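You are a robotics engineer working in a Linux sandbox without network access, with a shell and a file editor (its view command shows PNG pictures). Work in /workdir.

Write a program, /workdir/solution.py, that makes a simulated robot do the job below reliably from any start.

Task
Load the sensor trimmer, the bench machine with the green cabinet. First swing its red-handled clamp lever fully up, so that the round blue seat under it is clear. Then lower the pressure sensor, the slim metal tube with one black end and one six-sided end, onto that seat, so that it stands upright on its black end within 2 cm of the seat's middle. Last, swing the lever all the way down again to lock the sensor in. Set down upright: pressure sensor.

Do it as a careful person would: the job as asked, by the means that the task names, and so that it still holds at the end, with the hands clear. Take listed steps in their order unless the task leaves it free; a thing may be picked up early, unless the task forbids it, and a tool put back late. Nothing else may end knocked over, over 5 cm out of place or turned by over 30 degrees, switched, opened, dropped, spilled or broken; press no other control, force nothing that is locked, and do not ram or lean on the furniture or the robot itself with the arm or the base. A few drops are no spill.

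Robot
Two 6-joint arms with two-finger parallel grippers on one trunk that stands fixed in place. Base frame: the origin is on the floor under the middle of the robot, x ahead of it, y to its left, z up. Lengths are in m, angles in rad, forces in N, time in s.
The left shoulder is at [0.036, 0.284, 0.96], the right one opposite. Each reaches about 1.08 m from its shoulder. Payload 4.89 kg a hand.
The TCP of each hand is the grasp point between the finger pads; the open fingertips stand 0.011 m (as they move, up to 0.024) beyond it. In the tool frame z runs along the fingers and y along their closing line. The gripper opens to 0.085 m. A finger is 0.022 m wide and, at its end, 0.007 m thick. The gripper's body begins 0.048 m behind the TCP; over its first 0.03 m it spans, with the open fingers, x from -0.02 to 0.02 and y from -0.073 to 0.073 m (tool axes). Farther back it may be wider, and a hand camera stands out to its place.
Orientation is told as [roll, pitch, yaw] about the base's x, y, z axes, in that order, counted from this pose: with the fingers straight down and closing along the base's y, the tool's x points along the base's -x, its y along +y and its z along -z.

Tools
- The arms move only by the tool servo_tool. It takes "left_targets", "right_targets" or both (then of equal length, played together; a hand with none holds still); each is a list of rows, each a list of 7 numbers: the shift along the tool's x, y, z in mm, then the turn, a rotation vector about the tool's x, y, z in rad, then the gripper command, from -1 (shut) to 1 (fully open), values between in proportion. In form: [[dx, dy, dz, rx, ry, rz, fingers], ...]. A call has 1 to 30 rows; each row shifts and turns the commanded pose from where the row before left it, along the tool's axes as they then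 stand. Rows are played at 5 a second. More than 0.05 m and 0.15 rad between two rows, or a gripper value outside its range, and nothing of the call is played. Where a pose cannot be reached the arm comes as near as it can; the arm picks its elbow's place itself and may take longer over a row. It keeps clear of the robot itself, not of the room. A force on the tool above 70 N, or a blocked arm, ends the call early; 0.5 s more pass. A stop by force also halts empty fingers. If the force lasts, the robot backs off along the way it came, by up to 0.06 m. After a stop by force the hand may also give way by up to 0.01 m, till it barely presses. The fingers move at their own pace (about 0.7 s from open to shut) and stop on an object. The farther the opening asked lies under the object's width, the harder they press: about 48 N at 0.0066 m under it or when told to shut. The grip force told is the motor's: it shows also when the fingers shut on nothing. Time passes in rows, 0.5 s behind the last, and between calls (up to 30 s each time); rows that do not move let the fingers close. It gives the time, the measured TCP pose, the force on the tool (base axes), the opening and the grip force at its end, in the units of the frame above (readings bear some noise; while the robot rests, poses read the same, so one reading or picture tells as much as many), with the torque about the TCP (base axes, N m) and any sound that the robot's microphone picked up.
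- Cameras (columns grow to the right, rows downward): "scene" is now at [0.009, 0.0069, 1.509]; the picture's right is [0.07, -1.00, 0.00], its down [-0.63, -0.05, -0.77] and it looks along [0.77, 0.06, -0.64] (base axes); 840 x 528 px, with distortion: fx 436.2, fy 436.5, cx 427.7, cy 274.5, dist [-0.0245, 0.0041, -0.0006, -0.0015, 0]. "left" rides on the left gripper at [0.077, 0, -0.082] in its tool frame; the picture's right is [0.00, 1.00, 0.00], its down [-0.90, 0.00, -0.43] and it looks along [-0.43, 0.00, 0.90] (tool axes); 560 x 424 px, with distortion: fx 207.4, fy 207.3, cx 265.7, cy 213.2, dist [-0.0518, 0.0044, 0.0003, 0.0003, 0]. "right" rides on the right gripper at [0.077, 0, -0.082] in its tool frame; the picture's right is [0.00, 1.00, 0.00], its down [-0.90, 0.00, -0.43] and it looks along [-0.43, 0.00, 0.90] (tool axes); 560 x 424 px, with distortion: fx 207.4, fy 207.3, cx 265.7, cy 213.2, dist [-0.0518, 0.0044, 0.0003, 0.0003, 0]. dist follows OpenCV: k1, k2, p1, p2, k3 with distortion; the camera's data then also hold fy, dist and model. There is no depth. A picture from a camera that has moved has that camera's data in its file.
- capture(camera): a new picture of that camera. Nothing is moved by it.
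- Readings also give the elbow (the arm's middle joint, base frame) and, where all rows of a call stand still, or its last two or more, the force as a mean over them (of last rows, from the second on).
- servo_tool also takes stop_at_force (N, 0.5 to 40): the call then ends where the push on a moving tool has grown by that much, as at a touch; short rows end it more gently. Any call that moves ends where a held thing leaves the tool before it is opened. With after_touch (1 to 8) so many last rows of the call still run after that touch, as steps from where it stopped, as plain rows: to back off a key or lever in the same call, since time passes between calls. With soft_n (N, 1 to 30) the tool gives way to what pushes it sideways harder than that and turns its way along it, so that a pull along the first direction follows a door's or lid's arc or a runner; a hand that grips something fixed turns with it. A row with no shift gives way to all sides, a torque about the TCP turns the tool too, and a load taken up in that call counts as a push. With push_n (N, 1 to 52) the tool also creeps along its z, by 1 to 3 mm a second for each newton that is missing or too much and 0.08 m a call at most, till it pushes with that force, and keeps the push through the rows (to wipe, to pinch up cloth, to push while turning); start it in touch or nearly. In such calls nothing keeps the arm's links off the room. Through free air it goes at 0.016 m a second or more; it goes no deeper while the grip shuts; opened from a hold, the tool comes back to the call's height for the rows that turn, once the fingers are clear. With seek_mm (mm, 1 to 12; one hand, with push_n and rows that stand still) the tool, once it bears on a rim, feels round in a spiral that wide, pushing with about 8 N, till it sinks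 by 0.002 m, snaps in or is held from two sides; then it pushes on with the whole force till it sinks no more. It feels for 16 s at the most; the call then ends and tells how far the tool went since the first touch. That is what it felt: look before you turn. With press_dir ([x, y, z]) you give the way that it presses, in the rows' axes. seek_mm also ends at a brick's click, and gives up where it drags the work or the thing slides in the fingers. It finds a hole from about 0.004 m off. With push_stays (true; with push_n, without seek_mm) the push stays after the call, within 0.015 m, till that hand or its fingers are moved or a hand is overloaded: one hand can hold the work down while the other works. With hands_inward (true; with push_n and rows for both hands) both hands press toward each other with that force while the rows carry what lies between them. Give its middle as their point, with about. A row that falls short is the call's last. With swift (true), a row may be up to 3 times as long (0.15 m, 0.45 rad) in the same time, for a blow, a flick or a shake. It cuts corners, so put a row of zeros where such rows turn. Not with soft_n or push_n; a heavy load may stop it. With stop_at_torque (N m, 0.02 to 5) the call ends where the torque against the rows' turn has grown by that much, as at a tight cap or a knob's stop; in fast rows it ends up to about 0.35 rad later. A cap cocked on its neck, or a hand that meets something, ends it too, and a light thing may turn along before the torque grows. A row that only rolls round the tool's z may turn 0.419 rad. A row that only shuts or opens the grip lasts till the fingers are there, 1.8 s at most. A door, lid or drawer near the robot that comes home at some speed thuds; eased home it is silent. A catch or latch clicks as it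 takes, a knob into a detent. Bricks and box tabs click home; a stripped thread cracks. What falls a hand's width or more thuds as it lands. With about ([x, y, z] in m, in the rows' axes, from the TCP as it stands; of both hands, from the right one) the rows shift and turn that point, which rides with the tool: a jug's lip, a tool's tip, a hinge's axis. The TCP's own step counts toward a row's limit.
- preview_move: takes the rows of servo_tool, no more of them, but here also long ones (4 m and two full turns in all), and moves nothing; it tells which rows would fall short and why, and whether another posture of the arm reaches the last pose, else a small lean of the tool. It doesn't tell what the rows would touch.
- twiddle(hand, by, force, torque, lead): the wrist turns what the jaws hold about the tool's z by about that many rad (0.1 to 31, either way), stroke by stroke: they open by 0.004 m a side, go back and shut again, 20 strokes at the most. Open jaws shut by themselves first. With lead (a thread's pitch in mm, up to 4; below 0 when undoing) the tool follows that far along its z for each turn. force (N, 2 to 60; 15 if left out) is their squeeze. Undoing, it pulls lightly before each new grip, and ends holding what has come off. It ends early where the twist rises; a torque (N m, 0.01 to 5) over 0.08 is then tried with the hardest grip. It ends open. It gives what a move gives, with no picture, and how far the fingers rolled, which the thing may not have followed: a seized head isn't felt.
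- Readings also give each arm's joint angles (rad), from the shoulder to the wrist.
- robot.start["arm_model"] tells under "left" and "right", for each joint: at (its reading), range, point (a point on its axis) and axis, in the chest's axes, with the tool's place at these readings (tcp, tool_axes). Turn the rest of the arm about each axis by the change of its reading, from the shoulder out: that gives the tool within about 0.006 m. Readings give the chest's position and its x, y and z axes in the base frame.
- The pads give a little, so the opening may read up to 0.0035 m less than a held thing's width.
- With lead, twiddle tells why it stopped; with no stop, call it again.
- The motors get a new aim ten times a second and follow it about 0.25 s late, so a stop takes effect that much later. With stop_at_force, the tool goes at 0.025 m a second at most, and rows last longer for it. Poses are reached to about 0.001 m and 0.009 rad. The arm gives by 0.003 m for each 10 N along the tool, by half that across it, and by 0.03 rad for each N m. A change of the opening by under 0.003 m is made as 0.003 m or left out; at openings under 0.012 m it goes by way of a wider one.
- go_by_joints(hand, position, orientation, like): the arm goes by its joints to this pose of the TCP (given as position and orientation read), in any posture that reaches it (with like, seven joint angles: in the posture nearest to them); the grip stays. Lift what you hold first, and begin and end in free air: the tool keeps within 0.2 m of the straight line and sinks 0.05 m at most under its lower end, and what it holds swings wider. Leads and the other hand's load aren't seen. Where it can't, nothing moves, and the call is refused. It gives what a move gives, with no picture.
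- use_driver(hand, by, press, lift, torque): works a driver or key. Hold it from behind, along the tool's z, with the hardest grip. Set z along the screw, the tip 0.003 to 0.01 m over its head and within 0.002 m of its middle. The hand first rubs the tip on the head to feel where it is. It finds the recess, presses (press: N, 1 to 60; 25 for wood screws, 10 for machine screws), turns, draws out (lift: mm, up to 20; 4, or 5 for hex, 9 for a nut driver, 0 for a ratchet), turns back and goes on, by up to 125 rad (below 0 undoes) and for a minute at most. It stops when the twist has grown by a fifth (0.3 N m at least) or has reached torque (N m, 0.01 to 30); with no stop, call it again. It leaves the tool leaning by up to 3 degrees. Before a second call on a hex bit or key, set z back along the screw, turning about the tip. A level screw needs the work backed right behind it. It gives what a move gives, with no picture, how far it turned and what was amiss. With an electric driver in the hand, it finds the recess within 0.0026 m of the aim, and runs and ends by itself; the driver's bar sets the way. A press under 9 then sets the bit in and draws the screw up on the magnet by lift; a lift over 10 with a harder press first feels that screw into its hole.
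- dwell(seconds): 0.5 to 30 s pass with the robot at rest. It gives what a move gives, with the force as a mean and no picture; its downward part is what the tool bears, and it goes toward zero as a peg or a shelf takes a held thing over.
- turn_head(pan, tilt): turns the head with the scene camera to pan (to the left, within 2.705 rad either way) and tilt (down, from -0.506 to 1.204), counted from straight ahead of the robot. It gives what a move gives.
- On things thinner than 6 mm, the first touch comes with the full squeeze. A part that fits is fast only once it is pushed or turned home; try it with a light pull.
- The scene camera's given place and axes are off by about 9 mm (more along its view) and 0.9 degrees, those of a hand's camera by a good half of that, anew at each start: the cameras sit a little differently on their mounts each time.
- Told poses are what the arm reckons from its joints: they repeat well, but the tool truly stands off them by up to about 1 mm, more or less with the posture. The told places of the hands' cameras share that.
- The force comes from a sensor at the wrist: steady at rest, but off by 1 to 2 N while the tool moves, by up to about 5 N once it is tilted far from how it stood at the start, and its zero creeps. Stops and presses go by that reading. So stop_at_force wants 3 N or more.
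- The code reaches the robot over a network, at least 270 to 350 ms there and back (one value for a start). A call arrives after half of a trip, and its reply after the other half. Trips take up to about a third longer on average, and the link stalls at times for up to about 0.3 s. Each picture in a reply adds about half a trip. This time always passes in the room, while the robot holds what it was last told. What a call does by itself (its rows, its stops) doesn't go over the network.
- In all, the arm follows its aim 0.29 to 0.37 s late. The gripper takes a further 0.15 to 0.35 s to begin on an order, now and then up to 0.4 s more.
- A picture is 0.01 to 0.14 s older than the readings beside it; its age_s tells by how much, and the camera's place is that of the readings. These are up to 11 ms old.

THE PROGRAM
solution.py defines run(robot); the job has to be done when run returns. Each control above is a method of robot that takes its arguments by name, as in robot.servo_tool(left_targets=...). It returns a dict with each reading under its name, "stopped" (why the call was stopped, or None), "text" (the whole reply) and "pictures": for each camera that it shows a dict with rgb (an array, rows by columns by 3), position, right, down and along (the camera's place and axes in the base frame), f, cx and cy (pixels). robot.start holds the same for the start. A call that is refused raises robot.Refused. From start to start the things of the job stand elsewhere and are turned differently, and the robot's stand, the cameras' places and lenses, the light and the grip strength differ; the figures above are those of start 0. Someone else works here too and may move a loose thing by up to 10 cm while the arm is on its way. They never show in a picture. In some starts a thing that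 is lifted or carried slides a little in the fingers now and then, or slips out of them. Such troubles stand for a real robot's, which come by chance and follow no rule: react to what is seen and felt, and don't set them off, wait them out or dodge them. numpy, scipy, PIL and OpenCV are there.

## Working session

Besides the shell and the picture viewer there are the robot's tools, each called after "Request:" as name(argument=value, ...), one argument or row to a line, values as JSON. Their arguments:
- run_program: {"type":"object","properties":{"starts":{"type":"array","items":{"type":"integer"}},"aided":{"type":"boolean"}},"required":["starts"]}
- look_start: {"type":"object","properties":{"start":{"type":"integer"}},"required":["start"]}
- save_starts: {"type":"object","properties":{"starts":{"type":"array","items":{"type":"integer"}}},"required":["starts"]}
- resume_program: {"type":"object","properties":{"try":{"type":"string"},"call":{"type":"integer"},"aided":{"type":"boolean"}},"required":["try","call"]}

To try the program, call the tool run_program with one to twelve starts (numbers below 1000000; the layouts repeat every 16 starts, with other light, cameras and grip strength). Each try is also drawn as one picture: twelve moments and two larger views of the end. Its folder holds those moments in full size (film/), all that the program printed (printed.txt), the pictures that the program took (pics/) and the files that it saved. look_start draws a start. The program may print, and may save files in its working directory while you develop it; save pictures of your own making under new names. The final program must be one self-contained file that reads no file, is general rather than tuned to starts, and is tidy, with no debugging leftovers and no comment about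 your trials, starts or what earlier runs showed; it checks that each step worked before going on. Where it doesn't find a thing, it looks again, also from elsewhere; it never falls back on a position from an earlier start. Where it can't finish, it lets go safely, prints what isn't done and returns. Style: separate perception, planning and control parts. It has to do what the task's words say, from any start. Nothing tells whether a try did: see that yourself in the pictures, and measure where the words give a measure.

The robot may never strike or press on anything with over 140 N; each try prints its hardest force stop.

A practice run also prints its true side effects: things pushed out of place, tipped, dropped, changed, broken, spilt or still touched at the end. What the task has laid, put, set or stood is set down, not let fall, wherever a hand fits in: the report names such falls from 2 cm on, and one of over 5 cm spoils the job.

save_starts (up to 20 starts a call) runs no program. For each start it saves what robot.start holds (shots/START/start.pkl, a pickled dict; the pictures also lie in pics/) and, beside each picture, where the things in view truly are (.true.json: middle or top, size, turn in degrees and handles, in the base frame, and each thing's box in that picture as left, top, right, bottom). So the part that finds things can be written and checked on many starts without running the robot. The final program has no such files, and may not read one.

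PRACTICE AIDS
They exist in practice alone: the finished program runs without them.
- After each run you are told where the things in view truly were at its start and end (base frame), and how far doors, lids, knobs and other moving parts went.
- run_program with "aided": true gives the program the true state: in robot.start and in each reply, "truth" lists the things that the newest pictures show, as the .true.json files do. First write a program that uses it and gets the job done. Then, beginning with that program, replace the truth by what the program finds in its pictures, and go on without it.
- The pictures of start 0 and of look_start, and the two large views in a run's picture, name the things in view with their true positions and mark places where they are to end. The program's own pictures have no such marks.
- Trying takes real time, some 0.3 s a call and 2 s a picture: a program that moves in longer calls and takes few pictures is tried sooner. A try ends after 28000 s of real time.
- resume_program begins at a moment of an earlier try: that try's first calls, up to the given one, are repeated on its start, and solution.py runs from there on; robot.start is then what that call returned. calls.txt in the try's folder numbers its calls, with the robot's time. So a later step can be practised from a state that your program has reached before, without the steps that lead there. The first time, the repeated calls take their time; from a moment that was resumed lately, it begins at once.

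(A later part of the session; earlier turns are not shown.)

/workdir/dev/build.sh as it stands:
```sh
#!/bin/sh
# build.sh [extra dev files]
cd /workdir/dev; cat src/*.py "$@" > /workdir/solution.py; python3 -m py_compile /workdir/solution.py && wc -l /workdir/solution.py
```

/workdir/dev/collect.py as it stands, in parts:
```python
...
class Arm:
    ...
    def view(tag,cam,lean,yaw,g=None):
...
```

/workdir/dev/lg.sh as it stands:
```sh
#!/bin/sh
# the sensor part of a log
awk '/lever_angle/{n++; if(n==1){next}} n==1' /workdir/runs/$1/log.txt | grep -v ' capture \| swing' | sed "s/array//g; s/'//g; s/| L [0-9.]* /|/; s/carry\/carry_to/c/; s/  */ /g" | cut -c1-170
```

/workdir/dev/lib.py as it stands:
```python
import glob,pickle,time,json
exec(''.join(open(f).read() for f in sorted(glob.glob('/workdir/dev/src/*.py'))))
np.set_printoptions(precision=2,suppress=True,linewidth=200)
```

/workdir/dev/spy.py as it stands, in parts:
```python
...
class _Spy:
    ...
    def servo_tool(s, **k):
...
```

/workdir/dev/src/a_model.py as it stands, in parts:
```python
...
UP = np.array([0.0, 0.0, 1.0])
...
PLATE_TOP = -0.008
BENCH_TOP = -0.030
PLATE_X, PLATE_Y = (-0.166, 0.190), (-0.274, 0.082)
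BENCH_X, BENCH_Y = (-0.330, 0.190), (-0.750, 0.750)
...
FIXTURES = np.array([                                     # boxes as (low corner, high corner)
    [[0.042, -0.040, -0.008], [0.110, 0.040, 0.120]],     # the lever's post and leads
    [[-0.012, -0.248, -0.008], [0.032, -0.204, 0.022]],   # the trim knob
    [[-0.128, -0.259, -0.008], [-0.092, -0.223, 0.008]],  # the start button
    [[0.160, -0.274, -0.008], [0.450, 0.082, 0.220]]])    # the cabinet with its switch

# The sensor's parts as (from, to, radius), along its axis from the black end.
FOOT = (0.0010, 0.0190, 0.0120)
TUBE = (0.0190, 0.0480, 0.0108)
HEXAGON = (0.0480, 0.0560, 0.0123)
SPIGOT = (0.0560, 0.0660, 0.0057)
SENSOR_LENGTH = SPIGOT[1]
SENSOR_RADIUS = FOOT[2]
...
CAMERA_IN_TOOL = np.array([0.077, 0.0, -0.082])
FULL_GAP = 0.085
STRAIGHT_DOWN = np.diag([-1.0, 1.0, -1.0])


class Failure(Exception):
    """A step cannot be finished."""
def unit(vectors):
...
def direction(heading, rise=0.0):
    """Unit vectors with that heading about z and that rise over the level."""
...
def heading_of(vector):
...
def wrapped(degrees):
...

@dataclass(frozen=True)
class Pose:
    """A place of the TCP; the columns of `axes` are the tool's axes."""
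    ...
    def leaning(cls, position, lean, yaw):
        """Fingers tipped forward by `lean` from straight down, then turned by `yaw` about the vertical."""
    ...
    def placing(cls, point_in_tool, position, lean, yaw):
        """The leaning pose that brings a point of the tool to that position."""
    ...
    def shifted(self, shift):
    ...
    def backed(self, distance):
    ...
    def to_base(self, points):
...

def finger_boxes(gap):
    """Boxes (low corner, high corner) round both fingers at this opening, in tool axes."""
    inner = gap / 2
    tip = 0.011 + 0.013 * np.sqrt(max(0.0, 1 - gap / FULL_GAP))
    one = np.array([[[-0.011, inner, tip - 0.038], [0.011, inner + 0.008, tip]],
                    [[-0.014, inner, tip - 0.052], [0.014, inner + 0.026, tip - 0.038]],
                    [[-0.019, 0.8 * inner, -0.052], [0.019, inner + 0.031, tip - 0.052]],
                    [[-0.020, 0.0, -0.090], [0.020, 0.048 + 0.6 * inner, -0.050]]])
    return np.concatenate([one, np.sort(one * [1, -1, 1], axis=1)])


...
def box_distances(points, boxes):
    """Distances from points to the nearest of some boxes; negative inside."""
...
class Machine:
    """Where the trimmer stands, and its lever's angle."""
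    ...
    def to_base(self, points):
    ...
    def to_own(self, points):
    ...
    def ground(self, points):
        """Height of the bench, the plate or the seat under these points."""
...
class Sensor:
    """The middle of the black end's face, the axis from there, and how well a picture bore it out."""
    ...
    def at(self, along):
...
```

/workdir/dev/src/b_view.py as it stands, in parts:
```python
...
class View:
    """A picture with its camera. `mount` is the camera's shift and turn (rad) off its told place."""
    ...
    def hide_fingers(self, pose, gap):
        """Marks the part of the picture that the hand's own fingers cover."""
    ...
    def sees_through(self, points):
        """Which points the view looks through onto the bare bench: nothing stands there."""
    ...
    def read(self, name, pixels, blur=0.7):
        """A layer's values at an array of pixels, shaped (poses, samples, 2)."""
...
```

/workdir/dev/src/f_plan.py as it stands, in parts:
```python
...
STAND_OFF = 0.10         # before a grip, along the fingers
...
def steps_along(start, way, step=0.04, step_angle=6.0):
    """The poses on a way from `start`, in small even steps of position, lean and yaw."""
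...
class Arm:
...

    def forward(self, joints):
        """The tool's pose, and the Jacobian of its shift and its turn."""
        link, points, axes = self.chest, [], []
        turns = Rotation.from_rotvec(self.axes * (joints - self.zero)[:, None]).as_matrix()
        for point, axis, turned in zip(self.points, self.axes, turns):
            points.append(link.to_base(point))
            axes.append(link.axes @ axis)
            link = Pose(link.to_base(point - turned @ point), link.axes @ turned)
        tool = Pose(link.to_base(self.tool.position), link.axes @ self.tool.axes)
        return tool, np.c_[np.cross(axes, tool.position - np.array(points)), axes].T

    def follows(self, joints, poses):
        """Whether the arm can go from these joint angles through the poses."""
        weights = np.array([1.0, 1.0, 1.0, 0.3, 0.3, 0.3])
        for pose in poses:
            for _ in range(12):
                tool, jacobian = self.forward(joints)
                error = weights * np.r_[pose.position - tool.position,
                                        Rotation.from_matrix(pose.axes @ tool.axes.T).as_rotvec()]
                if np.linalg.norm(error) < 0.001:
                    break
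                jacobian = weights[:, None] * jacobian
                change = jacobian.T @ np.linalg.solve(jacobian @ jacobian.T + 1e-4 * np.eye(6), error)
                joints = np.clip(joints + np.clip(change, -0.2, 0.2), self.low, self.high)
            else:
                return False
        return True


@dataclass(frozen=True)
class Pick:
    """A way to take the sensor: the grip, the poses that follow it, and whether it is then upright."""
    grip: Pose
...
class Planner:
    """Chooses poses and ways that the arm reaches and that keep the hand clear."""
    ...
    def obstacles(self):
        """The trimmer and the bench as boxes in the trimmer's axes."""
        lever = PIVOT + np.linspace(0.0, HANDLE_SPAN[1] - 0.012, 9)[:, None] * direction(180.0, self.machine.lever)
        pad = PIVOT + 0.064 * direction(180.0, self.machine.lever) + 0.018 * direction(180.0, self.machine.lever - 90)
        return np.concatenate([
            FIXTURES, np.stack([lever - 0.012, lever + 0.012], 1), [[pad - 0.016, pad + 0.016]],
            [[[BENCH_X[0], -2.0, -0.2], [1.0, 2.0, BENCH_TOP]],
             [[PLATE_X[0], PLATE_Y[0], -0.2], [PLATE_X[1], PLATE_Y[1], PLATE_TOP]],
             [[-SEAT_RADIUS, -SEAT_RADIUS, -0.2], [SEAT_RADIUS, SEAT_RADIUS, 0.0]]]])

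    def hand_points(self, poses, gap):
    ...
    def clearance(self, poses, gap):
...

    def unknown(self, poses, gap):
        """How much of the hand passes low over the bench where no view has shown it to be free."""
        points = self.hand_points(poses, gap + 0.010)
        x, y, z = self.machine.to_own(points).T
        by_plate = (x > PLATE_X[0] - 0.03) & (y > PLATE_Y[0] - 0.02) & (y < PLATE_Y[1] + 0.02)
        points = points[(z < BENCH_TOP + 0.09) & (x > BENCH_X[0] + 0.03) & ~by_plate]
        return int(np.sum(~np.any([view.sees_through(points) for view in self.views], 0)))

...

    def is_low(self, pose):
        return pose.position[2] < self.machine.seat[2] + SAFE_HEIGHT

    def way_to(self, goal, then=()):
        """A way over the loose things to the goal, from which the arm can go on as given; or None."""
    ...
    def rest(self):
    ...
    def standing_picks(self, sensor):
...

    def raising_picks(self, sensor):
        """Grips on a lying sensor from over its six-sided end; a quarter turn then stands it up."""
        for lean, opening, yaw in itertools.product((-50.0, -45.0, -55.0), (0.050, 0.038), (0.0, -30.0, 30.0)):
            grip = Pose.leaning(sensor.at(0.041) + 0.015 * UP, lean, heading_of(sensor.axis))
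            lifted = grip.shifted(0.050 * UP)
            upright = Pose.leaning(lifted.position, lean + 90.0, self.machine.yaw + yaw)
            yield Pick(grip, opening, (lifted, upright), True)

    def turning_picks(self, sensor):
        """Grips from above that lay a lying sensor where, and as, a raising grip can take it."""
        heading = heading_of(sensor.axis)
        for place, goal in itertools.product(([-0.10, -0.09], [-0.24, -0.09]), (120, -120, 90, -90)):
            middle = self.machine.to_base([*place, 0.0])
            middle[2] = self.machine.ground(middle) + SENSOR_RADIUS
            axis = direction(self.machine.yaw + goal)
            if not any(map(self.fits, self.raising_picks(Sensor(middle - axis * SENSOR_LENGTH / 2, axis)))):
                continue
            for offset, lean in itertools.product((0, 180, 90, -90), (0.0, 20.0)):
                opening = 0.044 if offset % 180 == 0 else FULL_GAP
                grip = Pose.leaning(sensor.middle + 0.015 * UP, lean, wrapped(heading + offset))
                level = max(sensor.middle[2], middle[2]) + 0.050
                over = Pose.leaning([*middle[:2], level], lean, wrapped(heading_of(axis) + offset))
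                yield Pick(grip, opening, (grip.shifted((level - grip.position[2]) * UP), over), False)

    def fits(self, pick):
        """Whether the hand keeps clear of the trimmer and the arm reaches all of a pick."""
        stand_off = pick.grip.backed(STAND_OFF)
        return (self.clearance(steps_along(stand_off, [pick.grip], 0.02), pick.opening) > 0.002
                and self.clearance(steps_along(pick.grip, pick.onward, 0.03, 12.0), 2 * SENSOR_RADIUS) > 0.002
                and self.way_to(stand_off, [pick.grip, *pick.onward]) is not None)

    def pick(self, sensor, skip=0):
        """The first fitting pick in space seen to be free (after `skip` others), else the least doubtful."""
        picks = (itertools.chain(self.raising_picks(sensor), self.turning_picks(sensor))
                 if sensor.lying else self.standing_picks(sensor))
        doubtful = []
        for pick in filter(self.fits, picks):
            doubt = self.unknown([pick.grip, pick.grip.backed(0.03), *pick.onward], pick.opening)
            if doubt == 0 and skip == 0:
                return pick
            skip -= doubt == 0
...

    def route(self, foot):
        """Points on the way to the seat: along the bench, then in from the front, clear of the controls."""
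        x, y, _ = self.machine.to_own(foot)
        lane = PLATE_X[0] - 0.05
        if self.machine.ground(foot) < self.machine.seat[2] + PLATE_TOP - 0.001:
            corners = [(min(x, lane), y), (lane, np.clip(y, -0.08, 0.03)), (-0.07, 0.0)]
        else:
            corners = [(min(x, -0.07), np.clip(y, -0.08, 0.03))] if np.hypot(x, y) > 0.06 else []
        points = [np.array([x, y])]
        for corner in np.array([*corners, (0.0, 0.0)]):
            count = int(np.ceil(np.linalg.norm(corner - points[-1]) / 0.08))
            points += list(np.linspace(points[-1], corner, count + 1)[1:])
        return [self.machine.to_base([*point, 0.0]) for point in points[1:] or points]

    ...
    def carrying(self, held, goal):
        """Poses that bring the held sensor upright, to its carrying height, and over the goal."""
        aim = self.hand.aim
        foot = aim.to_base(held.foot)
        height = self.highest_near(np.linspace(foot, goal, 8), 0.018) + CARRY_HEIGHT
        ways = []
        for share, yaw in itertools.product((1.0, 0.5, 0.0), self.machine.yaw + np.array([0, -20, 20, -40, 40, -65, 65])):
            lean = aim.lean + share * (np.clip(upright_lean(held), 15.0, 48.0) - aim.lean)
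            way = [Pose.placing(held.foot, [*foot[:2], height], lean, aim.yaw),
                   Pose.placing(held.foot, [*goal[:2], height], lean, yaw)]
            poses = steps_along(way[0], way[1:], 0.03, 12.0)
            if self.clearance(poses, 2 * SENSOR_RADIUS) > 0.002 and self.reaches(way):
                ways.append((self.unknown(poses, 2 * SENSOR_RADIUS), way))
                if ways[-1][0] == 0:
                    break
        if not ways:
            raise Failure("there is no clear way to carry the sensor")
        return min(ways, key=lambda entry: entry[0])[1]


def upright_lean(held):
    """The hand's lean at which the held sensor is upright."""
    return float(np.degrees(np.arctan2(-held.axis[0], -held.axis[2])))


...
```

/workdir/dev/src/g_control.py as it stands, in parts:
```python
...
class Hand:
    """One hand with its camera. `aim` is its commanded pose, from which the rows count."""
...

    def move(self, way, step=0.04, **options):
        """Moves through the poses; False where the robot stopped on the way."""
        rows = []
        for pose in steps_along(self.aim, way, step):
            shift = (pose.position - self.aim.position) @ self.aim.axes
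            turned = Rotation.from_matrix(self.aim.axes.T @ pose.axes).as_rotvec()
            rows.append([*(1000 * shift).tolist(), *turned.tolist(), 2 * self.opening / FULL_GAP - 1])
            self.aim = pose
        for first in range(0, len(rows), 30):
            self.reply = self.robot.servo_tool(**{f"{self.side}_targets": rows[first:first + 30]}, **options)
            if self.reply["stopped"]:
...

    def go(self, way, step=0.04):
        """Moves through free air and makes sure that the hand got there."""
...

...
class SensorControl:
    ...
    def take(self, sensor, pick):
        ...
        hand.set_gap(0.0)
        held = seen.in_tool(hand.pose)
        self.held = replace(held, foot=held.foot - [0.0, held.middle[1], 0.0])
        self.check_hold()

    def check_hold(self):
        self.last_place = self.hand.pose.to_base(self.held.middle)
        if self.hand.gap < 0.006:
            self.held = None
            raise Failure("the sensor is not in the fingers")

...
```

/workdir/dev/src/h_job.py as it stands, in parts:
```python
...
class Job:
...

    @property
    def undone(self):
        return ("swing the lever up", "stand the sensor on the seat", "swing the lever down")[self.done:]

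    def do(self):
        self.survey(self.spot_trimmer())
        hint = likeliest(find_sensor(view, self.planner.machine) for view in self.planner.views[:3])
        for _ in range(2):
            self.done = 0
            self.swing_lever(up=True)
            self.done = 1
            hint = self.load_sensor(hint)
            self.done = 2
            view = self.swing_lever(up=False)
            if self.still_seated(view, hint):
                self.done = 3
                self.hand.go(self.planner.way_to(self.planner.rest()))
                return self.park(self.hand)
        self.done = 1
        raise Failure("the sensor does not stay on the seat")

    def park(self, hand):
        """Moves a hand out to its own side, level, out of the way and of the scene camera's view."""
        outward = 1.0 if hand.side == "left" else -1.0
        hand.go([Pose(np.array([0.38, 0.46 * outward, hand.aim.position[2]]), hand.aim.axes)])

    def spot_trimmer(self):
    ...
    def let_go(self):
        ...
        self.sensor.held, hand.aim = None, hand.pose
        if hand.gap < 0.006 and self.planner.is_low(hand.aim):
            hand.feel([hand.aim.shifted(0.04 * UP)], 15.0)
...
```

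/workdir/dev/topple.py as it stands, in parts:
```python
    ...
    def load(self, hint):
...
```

View /workdir/runs/012_start19/film.png

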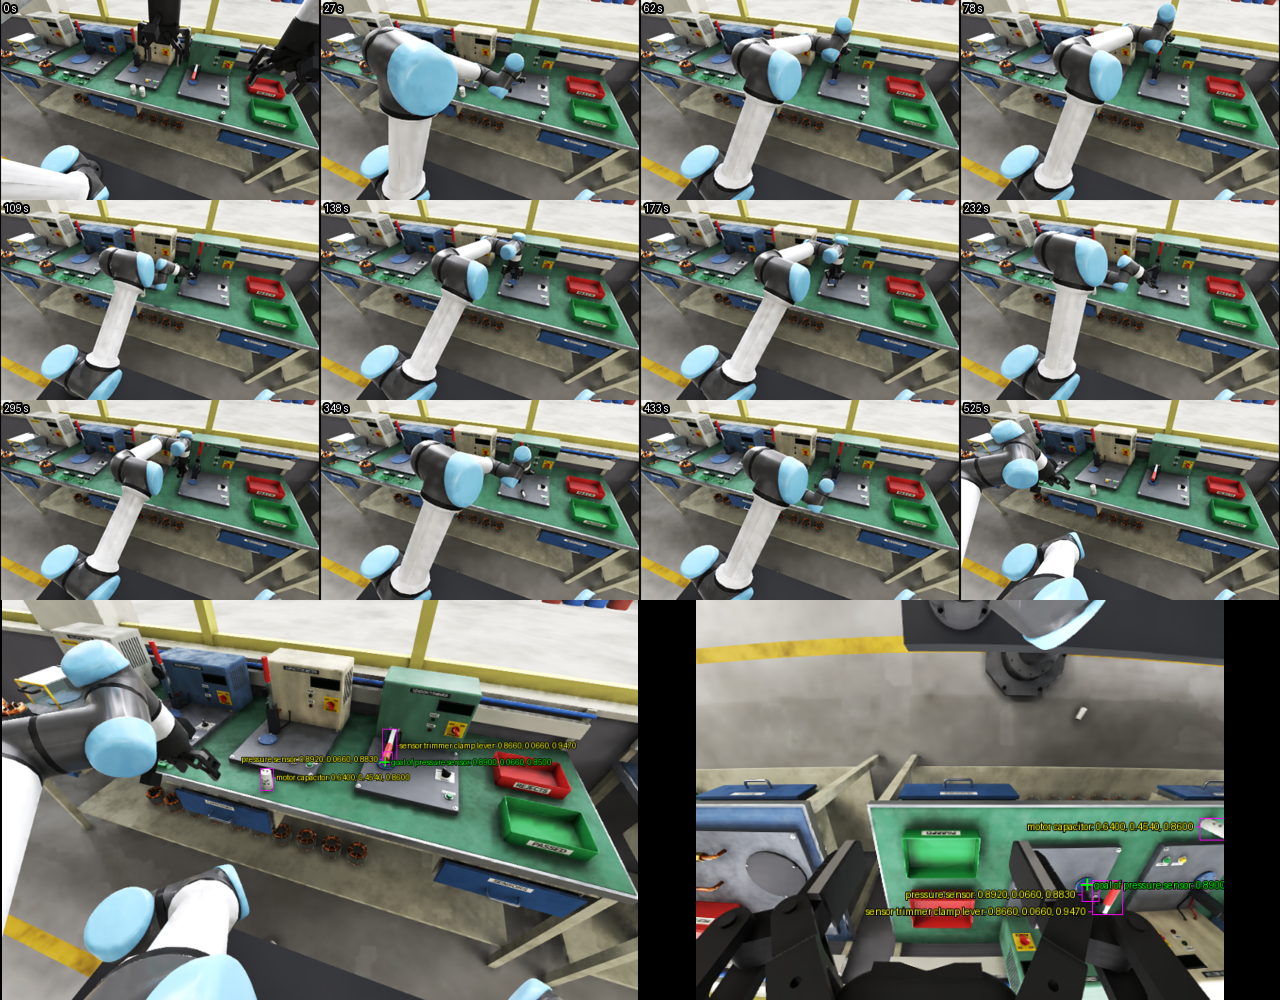

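```bash
cd /workdir/dev; echo 23; ./lg.sh 012_start23 | grep -v "fit_held\|set_gap" | cut -c1-150 | tail -n +14 | head -26; echo 22; ./lg.sh 012_start22 | grep -v "fit_held\|set_gap" | awk '/TOPPLE/{n++} n==4' | cut -c1-170 | head -48; grep -c . ../runs/012_start22/log.txt; grep -n "70 N\|above" ../runs/012_start22/log.txt | head -3 | cut -c1-200
```

```text
23
49 110s load/carry/go 9 [ 630.8 -118.1 1045.1] F [1.4 0. 0.1] gap 84.8 |S [-154. -57. 4.] 90
51 114s load/carry/go 16 [ 634.5 74.1 1042.7] F [ 1.3 0.3 -0.4] gap 84.8 |S [-154. -57. 4.] 90
53 118s load/carry/go 10 [698.5 -12.9 955.2] F [1.2 0.1 0. ] gap 84.8 |S [-154. -57. 4.] 90
56 124s load/let_go/feel 16 [ 662.4 -11. 1026.5] F [ 1.5 -0.1 -0.7] gap 84.8 |S [-154. -57. 4.] 90
57 126s load/find/find_sensor/go 4 [ 700.8 -21.7 1004.3] F [0.9 0.3 0.2] gap 84.8 |S [-154. -57. 4.] 90
 find_sensor (lying -112, score 8.2, err, ([ 0.5, 1.8, -0.8])) 1.5s
59 134s load/take/go 25 [ 704.2 -117.7 932.7] F [-0.1 0. 2.2] gap 49.9 |S [-154. -57. 4.] 90
 fit_resting (lying -114, score 4.7, err, ([-0.5, 2.6, -0.8])) 0.0s
61 138s load/take/feel 11 [717.5 -81.1 899.7] F [-0.2 -0.6 2. ] gap 49.9 |S [-154. -57. 4.] 90
 fit_resting (lying -111, score 3.9, err, ([ 0.6, 1.4, -0.8])) 0.1s
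63 142s load/take/feel 10 [734.1 -47.2 868.2] F [-0.1 -0.5 1.9] gap 49.9 |S [-154. -57. 4.] 90
 fit_resting (lying -113, score 2.1, err, ([-0.1, 1.5, -0.8])) 0.1s
66 151s load/feel 30 [733.5 -46.9 918.5] F [ 1.2 0.3 -0.9] gap 24.0 |S [-146. -68. 57.] 19
67 153s load/feel 5 [733.2 -47.3 918.8] F [ 1.8 0.7 -0.8] gap 24.0 |S [-142. -64. 62.] 0
TOPPLE [ 2.4 11.9] 26.0 -41.15463629691688
69 159s load/carry 13 [868.9 48.5 913.6] F [ 2.9 5.8 12.6] gap 23.6 |S [-24. 35. 27.] 14
70 160s load/carry 2 [870.3 47. 910. ] F [ 6.1 2.5 35.9] gap 24.0 |S [-23. 34. 27.] 16
72 164s load/carry/go 2 [828.7 83.1 916.1] F [ 3.2 3.4 -1.6] gap 52.4 |S [-29. 41. 25.] 0
73 165s load/carry/go 1 [828.7 83.1 916.2] F [ 3.3 3.1 -1.6] gap 52.4 |S [-29. 41. 25.] 0
75 168s load/let_go/feel 17 [827.9 84.4 917.1] F [ 3.3 3.4 -1.8] gap 52.4 |S [-29. 41. 25.] 0
76 169s load/find/find_sensor/go 13 [858.2 76.3 868.8] F [ 1.3 16.9 -50. ] gap 78.5 ): the arm was blocked (arm near the robots bo |S [-29. 41. 25.] 0
WRONG None None
79 185s load/let_go/feel 16 [863. 43.7 934.6] F [ 3.3 5.7 -1.7] gap 85.2 |S [-28. 41. 25.] 0
WRONG None None
22
TOPPLE [11.9 -8.8] 26.0 -3.5422187748672656
140 345s load/carry 12 [875. -43.1 906. ] F [2. 2. 4.6] gap 23.9 |S [ -2. -10. 55.] 22
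141 346s load/carry 2 [874.5 -42.8 891.3] F [ 2.1 4.6 -2.3] gap 23.9 ): the force on the tool passed its limit at 83 |S [ -2. -10. 41.] 19
143 350s load/carry/go 3 [800.7 -38.8 923.7] F [1.8 1.7 5.3] gap 52.0 |S [-60. -15. 8.] 98
144 354s load/carry/go 12 [799.3 -80.7 999. ] F [0.2 0.9 1.9] gap 84.8 |S [-60. -15. 8.] 98
145 355s load/carry/go 1 [803.7 -82.1 997.4] F [0.6 0.5 1.5] gap 84.8 |S [-60. -15. 8.] 98
147 357s load/carry/go 4 [ 783.7 -61.7 1015.3] F [0.1 0.6 2.1] gap 84.8 |S [-60. -15. 8.] 98
149 360s load/carry/go 6 [790.7 -8. 991.8] F [-0.3 -0.4 0.2] gap 84.8 |S [-60. -15. 8.] 98
152 364s load/find/find_sensor/go 9 [ 844.8 -42.7 1016.6] F [-0.6 1.6 1.8] gap 84.8 |S [-60. -15. 8.] 98
 find_sensor (lying -171, score 9.8, err, ([ 4.3, 0.3, -3.1])) 1.6s
154 368s load/find/find_sensor/go 4 [792.6 -48.3 980.2] F [0. 0.9 2.3] gap 84.8 |S [-60. -15. 8.] 98
 find_sensor (lying -171, score 10.2, err, ([ 8.5, 1. , -3.1])) 1.5s
WRONG [ 8.5 1. -3.1] 0.961261695938319
156 377s load/take/go 30 [749.6 -40.3 963.1] F [-0.1 1.1 3.3] gap 50.0 |S [-60. -15. 8.] 98
157 379s load/take/go 4 [745.1 -39.4 937. ] F [0.6 1.7 3.8] gap 50.0 |S [-60. -15. 8.] 98
 fit_resting (lying -170, score 10.2, err, ([ 2.2, -0.2, -3.1])) 0.1s
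159 383s load/take/feel 11 [785. -44.1 905.2] F [-0.3 1.3 4. ] gap 50.0 |S [-60. -15. 8.] 98
 fit_resting (lying -171, score 6.8, err, ([ 0.6, 0.7, -3.1])) 0.0s
161 386s load/take/feel 10 [822. -47.5 872.9] F [0.1 2. 4.2] gap 50.0 |S [-60. -15. 8.] 98
 fit_resting (lying -170, score 4.4, err, ([-1.1, -0.4, -3.1])) 0.0s
164 397s load/feel 30 [821.4 -48.5 923.5] F [ 0.2 0. -0.5] gap 23.9 |S [-67. -10. 57.] 46
165 400s load/feel 14 [821. -48.9 923.3] F [0.7 1.2 2.6] gap 23.9 |S [-55. -16. 63.] 8
167 405s load/carry/c/feel 15 [871.9 -25. 909.6] F [0.2 1.4 2.4] gap 23.9 |S [-4. 9. 50.] 8
169 408s load/carry/c/feel 4 [864.5 -23. 917.9] F [0.5 1.2 2.6] gap 23.9 |S [-12. 10. 58.] 9
170 411s load/set_down/feel 9 [864.5 -23.1 897.8] F [0.5 0.9 4. ] gap 23.9 ): the force on the tool changed by as much as |S [-12. 10. 38.] 9
172 415s load/set_down/go 6 [814.2 -22.7 959.3] F [0.4 1.3 2.9] gap 52.0 |S [-22. 6. 35.] 12
173 417s load/find/find_sensor/go 5 [ 848.8 -24.9 1006.7] F [0.2 1. 1.8] gap 84.8 |S [-22. 6. 35.] 12
 find_sensor (lying -8, score -1.4, err, ([ 26.7, 0.9, -22.1])) 1.2s
175 420s load/find/find_sensor/go 3 [853.1 -26.1 988.5] F [0.6 0.8 2.3] gap 84.8 |S [-22. 6. 35.] 12
 find_sensor (lying -5, score -0.1, err, ([ 30.1, 1.4, -22.1])) 1.1s
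177 424s load/find/find_sensor/go 3 [857.3 -26.1 988.4] F [0.1 1.2 1.7] gap 84.8 |S [-22. 6. 35.] 12
 find_sensor (lying -6, score -0.9, err, ([ 28.6, 1.2, -22.1])) 1.2s
179 428s load/find/find_sensor/go 9 [ 603. -83.1 1028.3] F [0.5 0.7 1.3] gap 84.8 |S [-22. 6. 35.] 12
 find_sensor (up, score 1.5, err, ([ 3. , 1.1, -1.1])) 1.7s
181 433s load/find/find_sensor/go 8 [ 830. -26.4 1008.9] F [-0.1 1.1 2.6] gap 84.8 |S [-22. 6. 35.] 12
 find_sensor (lying -4, score 0.4, err, ([ 27.4, 1.8, -22.1])) 1.4s
183 436s load/find/find_sensor/go 3 [853.9 -25.6 988.3] F [-0.2 1.1 1.5] gap 84.8 |S [-22. 6. 35.] 12
 find_sensor None 1.0s
185 441s load/find/find_sensor/go 12 [ 602.5 -282.2 1028.4] F [0.2 1.1 0.9] gap 84.8 |S [-22. 6. 35.] 12
 find_sensor None 2.1s
187 446s load/find/find_sensor/go 7 [ 602.6 -452.6 1028.9] F [0.9 1.1 1. ] gap 84.8 |S [-22. 6. 35.] 12
 find_sensor None 2.5s
189 453s load/find/find_sensor/go 17 [ 602.5 117.4 1027.5] F [0.2 0.3 1.2] gap 84.8 |S [-22. 6. 35.] 12
 find_sensor (lying 154, score -0.2, err, ([-179.9, 423.2, -52.1])) 2.6s
191 460s load/find/find_sensor/go 9 [634.3 370.9 951.3] F [0.7 1. 2.8] gap 84.8 |S [-22. 6. 35.] 12
 find_sensor (lying 16, score -1.9, err, ([-173.9, 390.1, -52.1])) 1.0s
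193 464s load/find/find_sensor/go 7 [634.8 362.5 951.2] F [0.5 1.1 2.9] gap 84.8 |S [-22. 6. 35.] 12
 find_sensor None 1.2s
2612
```

```bash
cd /workdir/dev; cat > t_b.py <<'E'
exec(open('lib.py').read())
s=pickle.load(open(sorted(glob.glob('../shots/*/start.pkl'))[0],'rb'))
np.set_printoptions(precision=3)
m=s['arm_model']['left']
for k in ('at','range','point','axis','tcp','tool_axes'): print(k,np.array(m[k]).tolist())
print(s['chest position'], s['left_elbow'])
E
python3 t_b.py; ./lg.sh 012_start25 | grep -v "fit_held\|set_gap" | awk '/TOPPLE/{n++} n==4' | cut -c1-150 | head -14
```

```text
at [0.17314, 0.01292, 0.0, 1.40534, 1.41791, 1.5708, 0.17296]
range [[-2.96706, 2.96706], [-1.65806, 1.95477], [0.0, 0.0], [0.03491, 2.86234], [-1.15192, 4.76475], [-2.96706, 2.96706], [-3.05433, 3.05433]]
point [[0.06, 0.42, 0.0], [0.0362, 0.2841, 0.0], [0.0362, 0.2841, 0.0], [0.0642, 0.4122, 0.425], [0.4459, 0.3454, 0.4845], [0.424, 0.2203, 0.4845], [0.5225, 0.2031, 0.3845]]
axis [[0.0, 0.0, -1.0], [0.1723, 0.985, 0.0], [0.0, 0.0, 0.0], [0.1723, 0.985, 0.0], [-0.1723, -0.985, 0.0], [0.985, -0.1723, -0.0004], [0.0003, -0.0001, 1.0]]
tcp [0.5224, 0.2031, 0.2424]
tool_axes [[-1.0, 0.0003, 0.0003], [0.0003, 1.0, 0.0001], [-0.0003, 0.0001, -1.0]]
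[-0.0002, 0.0, 0.96] [0.0641, 0.4118, 1.385]
```

```bash
cd /workdir/dev; cat > prev.py <<'E'
def run(robot):
    H = Hand(robot, 'right'); L = open('log.txt', 'w')
    def pv(way, step=0.15, ang=20.):
        aim, rows = H.aim, []
        for pose in steps_along(aim, way, step, ang):
            rows.append([*(1000 * (pose.position - aim.position) @ aim.axes).tolist(), *Rotation.from_matrix(aim.axes.T @ pose.axes).as_rotvec().tolist(), 1.0]); aim = pose
        r = robot.preview_move(right_targets=rows[:30]); print(len(rows), {k: v for k, v in r.items() if k not in ('pictures',) and not k.startswith(('left_', 'right_', 'chest', 'head'))}, file=L); L.flush()
    pv([Pose.leaning([0.7, 0.0, 1.0], 30, 0)])
    pv([Pose.leaning([0.7, 0.0, 1.0], 30, 0), Pose.leaning([0.87, 0.047, 0.91], 61, -41), Pose.leaning([0.817, 0.093, 0.949], 61, -41)])
    pv([Pose.leaning([0.7, 0.0, 1.0], 30, 0), Pose.leaning([1.3, 0.047, 0.91], 30, 0)])
    pv([Pose.leaning([0.7, 0.0, 1.0], 30, 0), Pose.leaning([0.7, 0.0, 1.0], -50, -179)])
    pv([Pose.leaning([0.7, 0.0, 1.0], 30, 0), Pose.leaning([0.7, 0.0, 1.0], -50, 179)])
E
./build.sh prev.py
```

```text
1432 /workdir/solution.py
```

Request:
run_program(
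  starts=[23],
  aided=true,
)

```text
start 23: the program ran to its end; ended at 2 s after 5 calls; force stops 0; side effects: none; picture: runs/013_start23/film.png
truly, at the start (base frame, m): sensor trimmer clamp lever middle [0.866, 0.016, 0.947], turned to -0.0 degrees (shut 0.0, open 88.0); pressure sensor middle [0.615, -0.202, 0.853], turned 55.0 degrees; sensor trimmer nest top [0.89, 0.016, 0.85], turned 0.0 degrees
truly, at the end (base frame, m): sensor trimmer clamp lever middle [0.866, 0.016, 0.947], turned to -0.0 degrees (shut 0.0, open 88.0); pressure sensor middle [0.615, -0.202, 0.853], turned 55.0 degrees; sensor trimmer nest top [0.89, 0.016, 0.85], turned 0.0 degrees
truly, parts that move: sensor trimmer clamp lever turns from 0 (shut) to 88 (open) degrees: -0 at the start, -0 to -0 on the way, -0 at the end
```

```bash
cd /workdir/dev; ./build.sh; cut -c1-900 ../runs/013_start23/log.txt; grep -h "^7[2-6] " ../runs/012_start23/calls.txt
```

```text
1420 /workdir/solution.py
3 {'stopped': None, 'text': 'every row is in reach', 'every row is in reach': '', 'truth': [{'name': 'sensor trimmer clamp lever', 'centre': [0.866, 0.016, 0.947], 'handles': [[0.81, 0.016, 0.951]], 'moves': 'turns', 'axis': [0.0, 1.0, 0.0], 'pivot': [0.954, 0.016, 0.951], 'now': -0.0, 'shut_open': [0.0, 88.0]}, {'name': 'pressure sensor', 'centre': [0.615, -0.202, 0.853], 'size': [0.026, 0.026, 0.066], 'yaw': 55.0, 'tilt': 0, 'foot_top_z': [0.82, 0.886]}, {'name': 'sensor trimmer nest', 'top': [0.89, 0.016, 0.85], 'size': [0.044, 0.044], 'yaw': 0.0}]}
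7 {'stopped': None, 'text': "right hand would fall short: row 6, 7 (row 6: the arm would meet the robot's body; short by 0.01 m and 0.035 rad; no clear posture reaches the last pose from here; it does with the tool turned by [0.192, 0.087, 0.157] rad about the base axes)", 'right hand would fall short': "row 6, 7 (row 6: the arm would meet the robot's body; short by 0.01 m and 0.035 rad; no clear posture reaches the last pose from here; it does with the tool turned by [0.192, 0.087, 0.157] rad about the base axes)", 'truth': [{'name': 'sensor trimmer clamp lever', 'centre': [0.866, 0.016, 0.947], 'handles': [[0.81, 0.016, 0.951]], 'moves': 'turns', 'axis': [0.0, 1.0, 0.0], 'pivot': [0.954, 0.016, 0.951], 'now': -0.0, 'shut_open': [0.0, 88.0]}, {'name': 'pressure sensor', 'centre': [0.615, -0.202, 0.853], 'size': [0.026, 0.026, 0.066], 'yaw': 55.0, 'tilt': 0, 'foot_top_z': [0.82, 0.886]},
8 {'stopped': None, 'text': 'right hand would fall short: row 6, 7, 8 (row 6: joint 3 at its end (1 is at the shoulder); short by 0.096 m and 0.0 rad; no clear posture reaches the last pose from here)', 'right hand would fall short': 'row 6, 7, 8 (row 6: joint 3 at its end (1 is at the shoulder); short by 0.096 m and 0.0 rad; no clear posture reaches the last pose from here)', 'truth': [{'name': 'sensor trimmer clamp lever', 'centre': [0.866, 0.016, 0.947], 'handles': [[0.81, 0.016, 0.951]], 'moves': 'turns', 'axis': [0.0, 1.0, 0.0], 'pivot': [0.954, 0.016, 0.951], 'now': -0.0, 'shut_open': [0.0, 88.0]}, {'name': 'pressure sensor', 'centre': [0.615, -0.202, 0.853], 'size': [0.026, 0.026, 0.066], 'yaw': 55.0, 'tilt': 0, 'foot_top_z': [0.82, 0.886]}, {'name': 'sensor trimmer nest', 'top': [0.89, 0.016, 0.85], 'size': [0.044, 0.044], 'yaw': 0.0}]}
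13 {'stopped': None, 'text': 'right hand would fall short: row 12, 13 (row 12: joint 6 at its end (1 is at the shoulder); short by 0.001 m and 0.175 rad; another posture of the arm reaches the last pose)', 'right hand would fall short': 'row 12, 13 (row 12: joint 6 at its end (1 is at the shoulder); short by 0.001 m and 0.175 rad; another posture of the arm reaches the last pose)', 'truth': [{'name': 'sensor trimmer clamp lever', 'centre': [0.866, 0.016, 0.947], 'handles': [[0.81, 0.016, 0.951]], 'moves': 'turns', 'axis': [0.0, 1.0, 0.0], 'pivot': [0.954, 0.016, 0.951], 'now': -0.0, 'shut_open': [0.0, 88.0]}, {'name': 'pressure sensor', 'centre': [0.615, -0.202, 0.853], 'size': [0.026, 0.026, 0.066], 'yaw': 55.0, 'tilt': 0, 'foot_top_z': [0.82, 0.886]}, {'name': 'sensor trimmer nest', 'top': [0.89, 0.016, 0.85], 'size': [0.044, 0.044], 'yaw': 0.0}]}
13 {'stopped': None, 'text': 'every row is in reach', 'every row is in reach': '', 'truth': [{'name': 'sensor trimmer clamp lever', 'centre': [0.866, 0.016, 0.947], 'handles': [[0.81, 0.016, 0.951]], 'moves': 'turns', 'axis': [0.0, 1.0, 0.0], 'pivot': [0.954, 0.016, 0.951], 'now': -0.0, 'shut_open': [0.0, 88.0]}, {'name': 'pressure sensor', 'centre': [0.615, -0.202, 0.853], 'size': [0.026, 0.026, 0.066], 'yaw': 55.0, 'tilt': 0, 'foot_top_z': [0.82, 0.886]}, {'name': 'sensor trimmer nest', 'top': [0.89, 0.016, 0.85], 'size': [0.044, 0.044], 'yaw': 0.0}]}
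72 164.0 s servo_tool
73 165.2 s servo_tool
74 166.4 s servo_tool
75 167.6 s servo_tool
76 168.9 s servo_tool
```

```bash
cd /workdir/dev
python3 - <<'E'
def sub(f,a,b):
    s=open(f).read(); assert s.count(a)==1,(f,a,s.count(a)); open(f,'w').write(s.replace(a,b))
def between(f,a,b,new):
    s=open(f).read(); i=s.index(a); j=s.index(b,i); open(f,'w').write(s[:i]+new+s[j:])
f='src/a_model.py'
sub(f,'''    [[0.160, -0.274, -0.008], [0.450, 0.082, 0.220]]])    # the cabinet with its switch
''','''    [[0.160, -0.274, -0.008], [0.450, 0.082, 0.220]]])    # the cabinet with its switch
NEIGHBOURS = np.array([                                   # room left for the machines beside it
    [[0.160, -2.000, -0.030], [0.450, 2.000, 0.220]],
    [[0.030, 0.350, -0.030], [0.160, 2.000, 0.300]]])
LOOSE_TOP = BENCH_TOP + 0.09                              # of the loose things on the bench
''')
sub(f,'''FULL_GAP = 0.085
''','''FULL_GAP = 0.085
WRIST_RADIUS = 0.075     # of balls round the arm's wrist joints
''')
sub(f,'''def finger_boxes(gap):
    """Boxes (low corner, high corner) round both fingers at this opening, in tool axes."""
    inner = gap / 2
    tip = 0.011 + 0.013 * np.sqrt(max(0.0, 1 - gap / FULL_GAP))
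''','''def finger_tip(gap):
    """How far the fingertips stand beyond the TCP at this opening."""
    return 0.011 + 0.013 * np.sqrt(max(0.0, 1 - gap / FULL_GAP))


def finger_boxes(gap):
    """Boxes (low corner, high corner) round both fingers at this opening, in tool axes."""
    inner, tip = gap / 2, finger_tip(gap)
''')
f='src/f_plan.py'
between(f,'    def forward(self, joints):','@dataclass(frozen=True)\nclass Pick','''    def forward(self, joints):
        """The tool's pose, the Jacobian of its shift and its turn, and the middles of the wrist joints."""
        link, points, axes = self.chest, [], []
        turns = Rotation.from_rotvec(self.axes * (joints - self.zero)[:, None]).as_matrix()
        for point, axis, turned in zip(self.points, self.axes, turns):
            points.append(link.to_base(point))
            axes.append(link.axes @ axis)
            link = Pose(link.to_base(point - turned @ point), link.axes @ turned)
        tool = Pose(link.to_base(self.tool.position), link.axes @ self.tool.axes)
        last = points[5] + axes[5] * (axes[5] @ (points[6] - points[5]))
        return tool, np.c_[np.cross(axes, tool.position - np.array(points)), axes].T, [points[4], points[5], last]

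    def follow(self, joints, poses):
        """Where the wrist joints are as the arm goes through the poses; None if it cannot."""
        weights, wrists = np.array([1.0, 1.0, 1.0, 0.3, 0.3, 0.3]), []
        for pose in poses:
            for _ in range(12):
                tool, jacobian, wrist = self.forward(joints)
                error = weights * np.r_[pose.position - tool.position,
                                        Rotation.from_matrix(pose.axes @ tool.axes.T).as_rotvec()]
                if np.linalg.norm(error) < 0.001:
                    break
                jacobian = weights[:, None] * jacobian
                change = jacobian.T @ np.linalg.solve(jacobian @ jacobian.T + 1e-4 * np.eye(6), error)
                joints = np.clip(joints + np.clip(change, -0.2, 0.2), self.low, self.high)
            else:
                return None
            wrists.append(wrist)
        return np.array(wrists)


''')
sub(f,'''            FIXTURES, np.stack([lever''','''            FIXTURES, NEIGHBOURS, np.stack([lever''')
between(f,'    def unknown(self, poses, gap):','    def is_low(self','''    def wrists(self, way):
        return self.hand.arm.follow(self.hand.joints, steps_along(self.hand.aim, way, 0.06, 12.0)[1:])

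    def reaches(self, way):
        """Whether the arm can go this way, clear of the machines and of the robot itself."""
        wrists = self.wrists(way)
        return (wrists is not None
                and box_distances(self.machine.to_own(wrists), self.obstacles()).min() > WRIST_RADIUS
                and self.hand.can_follow(way))

    def doubt(self, way, poses, gap):
        """How much of the hand at the poses, and of the wrist on the way, is low where no view showed free space."""
        underside = WRIST_RADIUS * np.r_[direction(np.arange(0, 360, 60), -55.0), [-UP]]
        points = np.r_[self.hand_points(poses, gap + 0.010), (self.wrists(way)[..., None, :] + underside).reshape(-1, 3)]
        x, y, z = self.machine.to_own(points).T
        by_plate = (x > PLATE_X[0] - 0.03) & (y > PLATE_Y[0] - 0.02) & (y < PLATE_Y[1] + 0.02)
        points = points[(z < LOOSE_TOP) & (x > BENCH_X[0] + 0.03) & ~by_plate]
        return int(np.sum(~np.any([view.sees_through(points) for view in self.views], 0)))

''')
between(f,'    def raising_picks(self','    def route(self','''    def raising_picks(self, sensor):
        """Grips on a lying sensor from over its six-sided end; a quarter turn then stands it up."""
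        rise = 90.0 - sensor.tilt
        for lean, opening, yaw in itertools.product((-45.0, -52.0), (0.050, 0.038), (0.0, -30.0, 30.0)):
            grip = Pose.leaning(sensor.at(0.041) + 0.015 * UP, lean + rise, heading_of(sensor.axis))
            lifted = grip.shifted(0.045 * UP)
            upright = Pose.leaning(lifted.position, lean + 90.0, self.machine.yaw + yaw)
            yield Pick(grip, opening, (lifted, upright), True)

    def raising_place(self):
        """A lying pose on the free part of the plate from which a raising grip takes the sensor."""
        def lying_at(heading):
            axis = direction(self.machine.yaw + heading)
            middle = self.machine.to_base([-0.10, -0.09, PLATE_TOP + SENSOR_RADIUS])
            return Sensor(middle - axis * SENSOR_LENGTH / 2, axis)

        for place in map(lying_at, (120.0, -120.0, 90.0, -90.0)):
            if any(self.pick_doubt(pick) == 0 for pick in itertools.islice(self.raising_picks(place), 3)):
                yield place

    def turning_picks(self, sensor):
        """Grips from above, across the sensor or on its ends, that lay it where a raising grip can take it."""
        places = list(self.raising_place())
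        for offsets, width, opening in (((0, 180), 2 * SENSOR_RADIUS, 0.042), ((90, -90), SENSOR_LENGTH, FULL_GAP)):
            for lean, place, offset in itertools.product((0.0, 18.0, 35.0), places, offsets):
                in_tool = np.array([0.0, 0.0, finger_tip(width) - 0.007])
                level = np.array([0.0, 0.0, max(sensor.middle[2], place.middle[2]) + 0.030])
                grip = Pose.placing(in_tool, sensor.middle, lean, wrapped(heading_of(sensor.axis) + offset))
                lifted = Pose.placing(in_tool, sensor.middle * [1, 1, 0] + level, lean, grip.yaw)
                over = Pose.placing(in_tool, place.middle * [1, 1, 0] + level, lean,
                                    wrapped(heading_of(place.axis) + offset))
                yield Pick(grip, opening, (lifted, over), False)

    def pick_doubt(self, pick):
        """The doubt about the space that a pick needs; infinite where it does not fit at all."""
        stand_off, carried = pick.grip.backed(STAND_OFF), steps_along(pick.grip, pick.onward, 0.03, 12.0)
        way = (self.clearance(steps_along(stand_off, [pick.grip], 0.02), pick.opening) > 0.002
               and self.clearance(carried, 2 * SENSOR_RADIUS) > 0.002
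               and self.way_to(stand_off, [pick.grip, *pick.onward]))
        if not way:
            return np.inf
        return self.doubt([*way, pick.grip, *pick.onward], [pick.grip.backed(0.03), pick.grip, *carried], pick.opening)

    def pick(self, sensor, skip=0):
        """The first pick in space seen to be free (after `skip` others), else the least doubtful."""
        picks = (itertools.chain(self.raising_picks(sensor), self.turning_picks(sensor))
                 if sensor.lying else self.standing_picks(sensor))
        best, least = None, np.inf
        for pick in picks:
            doubt = self.pick_doubt(pick)
            if doubt == 0 and skip == 0:
                return pick
            skip -= doubt == 0
            if doubt < least:
                best, least = pick, doubt
        if best is None:
            raise Failure("the hand cannot get at the sensor")
        return best

''')
sub(f,'self.unknown(poses, 2 * SENSOR_RADIUS)','self.doubt(way, poses, 2 * SENSOR_RADIUS)')
f='src/g_control.py'
between(f,'    def move(self, way','    def go(self','''    @property
    def lost_hold(self):
        return self.gap < 0.006 or "left the tool" in str(self.reply.get("stopped"))

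    def rows(self, poses):
        """The rows that lead from the aim through the poses."""
        return [[*(1000 * (pose.position - last.position) @ last.axes).tolist(),
                 *Rotation.from_matrix(last.axes.T @ pose.axes).as_rotvec().tolist(), 2 * self.opening / FULL_GAP - 1]
                for last, pose in zip([self.aim, *poses], poses)]

    def can_follow(self, way):
        rows = self.rows(steps_along(self.aim, way, 0.2, 30.0)[:30])
        return "fall short" not in self.robot.preview_move(**{f"{self.side}_targets": rows})["text"]

    def move(self, way, step=0.04, **options):
        """Moves through the poses; False where the robot stopped on the way."""
        poses = steps_along(self.aim, way, step)
        for first in range(0, len(poses), 30):
            some = poses[first:first + 30]
            self.reply = self.robot.servo_tool(**{f"{self.side}_targets": self.rows(some)}, **options)
            self.aim = self.pose if self.reply["stopped"] else some[-1]
            if self.reply["stopped"]:
                return False
        return True

''')
sub(f,'''        held = seen.in_tool(hand.pose)
        self.held = replace(held, foot=held.foot - [0.0, held.middle[1], 0.0])
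''','''        self.held = squared_by_fingers(seen.in_tool(hand.pose))
''')
sub(f,'        if self.hand.gap < 0.006:\n','        if self.hand.lost_hold:\n')
sub('src/f_plan.py','def upright_lean(held):','''def squared_by_fingers(held):
    """The pose (tool axes) that the closing fingers give the sensor: centred, and square to the pads."""
    axis = unit(held.axis * ([1, 0, 1] if abs(held.axis[1]) < 0.7 else [0, 1, 0]))
    return Sensor(held.middle * [1, 0, 1] - axis * SENSOR_LENGTH / 2, axis)


def upright_lean(held):''')
sub('src/h_job.py','        if hand.gap < 0.006 and self.planner.is_low(hand.aim):','        if hand.lost_hold and self.planner.is_low(hand.aim):')
E
cat > t_cover.py <<'E'
exec(open('lib.py').read()); exec(open('data.py').read())
import sys
start=pickle.load(open(sorted(glob.glob('../shots/*/start.pkl'))[0],'rb'))
class Fake:
    def __init__(s): s.start=dict(start)
    def preview_move(s,**k): return dict(text='ok')
def setup(run):
    R=pickle.load(open('../runs/%s/rec.pkl'%run,'rb')); side=R['D'][0]['hand']; m=Machine(R['seat'],R['yaw'],88.)
    V=[View(d['pic'],R['mount']).hide_fingers(Pose(*d['tool']),d['gap']) for d in R['D'][:7]]
    H=Hand(Fake(),side); P=Planner(H,m,V); j=H.joints; a=H.arm
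    for pose in steps_along(H.aim,[P.rest()]):
        for _ in range(10):
            t,J,_w=a.forward(j); e=np.r_[pose.position-t.position,Rotation.from_matrix(pose.axes@t.axes.T).as_rotvec()]; j=np.clip(j+np.linalg.pinv(J)@e,a.low,a.high)
    H.reply[side+'_joint angles']=j; H.aim=P.rest(); return H,P,m
if __name__=='__main__':
  for run in sys.argv[1:]:
    H,P,m=setup(run); t=time.time(); pl=list(P.raising_place()); print(run,H.side,m.seat,'places',[round(heading_of(p.axis)) for p in pl],'%.1fs'%(time.time()-t)); P.raising_place=lambda: pl
    for x,y in ((0,0),(0.008,0.015),(-0.007,0.053),(0.02,-0.055),(-0.055,0),(-0.12,0.05),(-0.12,-0.15),(-0.185,0),(-0.25,-0.15),(-0.25,0.1),(0,0.12),(0.07,-0.1),(-0.05,-0.18)):
        out=''
        for h in range(-180,180,30):
            mid=m.to_base([x,y,0]); mid[2]=m.ground(mid)+0.012; ax=direction(h); s=Sensor(mid-0.033*ax,ax)
            ends=m.to_own(np.array([s.at(a) for a in (0,0.02,0.04,0.066)]))
            if box_distances(ends,FIXTURES[:1]*[1,0.45,1]).min()<0.008 or max(m.ground(s.at(0.005)),m.ground(s.at(0.052)))>m.ground(mid): out+=' . '; continue
            try: p=P.pick(s); out+=' '+('R' if p.upright else 'E' if p.opening>0.08 else 'T')+('?' if P.pick_doubt(p) else ' ')
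            except Failure: out+=' - '
        print('%6.3f %6.3f'%(x,y),out,flush=True)
E
./build.sh; (timeout 560 python3 t_cover.py 012_start25 > c1.txt 2>&1 &  timeout 560 python3 t_cover.py 012_start23 > c2.txt 2>&1; wait); cat c1.txt c2.txt
```

```text
1467 /workdir/solution.py
012_start25 left [0.84 0.06 0.85] places [120, -120, 90] 1.0s
 0.000  0.000  T  -  E  E  E  -  T  -  E  E  E  - 
 0.008  0.015  .  -  E  E  -  .  .  -  E  E  -  . 
-0.007  0.053  E  E  -  .  .  -  E  E  .  .  .  - 
 0.020 -0.055  -  -  -  .  .  -  -  -  -  -  -  - 
-0.055  0.000  .  .  E  E  E  E  .  E  E  E  E  . 
-0.120  0.050  R  R  R  R  T  T  T  T  R  R  R  R 
-0.120 -0.150  R  R  T  T  T  T  T  T  T  R  R  T 
-0.185  0.000  .  .  -  E  -  -  T  -  -  E  -  . 
-0.250 -0.150  R  R  T  T  T  T  T  T  R  R  R  T 
-0.250  0.100  T  T  R  R  R  T  R  R  E  T  T  T 
 0.000  0.120  T  T  T  T  T  T  T  T  T  T  T  T 
 0.070 -0.100  -  -  -  -  E  -  -  -  -  -  E  - 
-0.050 -0.180  T  T  E  T  T  T  T  T  E  T  R  T 
012_start23 right [0.89 0.02 0.85] places [120, -120, -90] 1.0s
 0.000  0.000  T  -  E  E  E  -  T  -  E  E  E  - 
 0.008  0.015  .  -  E  E  -  .  .  -  E  E  -  . 
-0.007  0.053  -  -  -  .  .  -  -  -  .  .  .  - 
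 0.020 -0.055  -  -  -  .  .  -  -  -  -  -  -  - 
-0.055  0.000  .  .  E  E  E  -  .  -  E  E  E  . 
-0.120  0.050  T  T  R  R  R  T  T  T  T  T  T  R 
-0.120 -0.150  T  R  R  R  R  T  T  T  T  T  R  R 
-0.185  0.000  .  .  -  E  -  -  T  -  -  E  -  . 
-0.250 -0.150  E  T  T  T? E  E? T? T  T  R? E  E 
-0.250  0.100  T  T  R  R  R  T  T  T  T  T  R  R 
 0.000  0.120  -  -  -  -  -  -  -  -  -  -  -  - 
 0.070 -0.100  -  T  T  -  E  E  -  T  T  -  E  E 
-0.050 -0.180  T  T  R  T  T  T  T  T  T  T  R  R 
```

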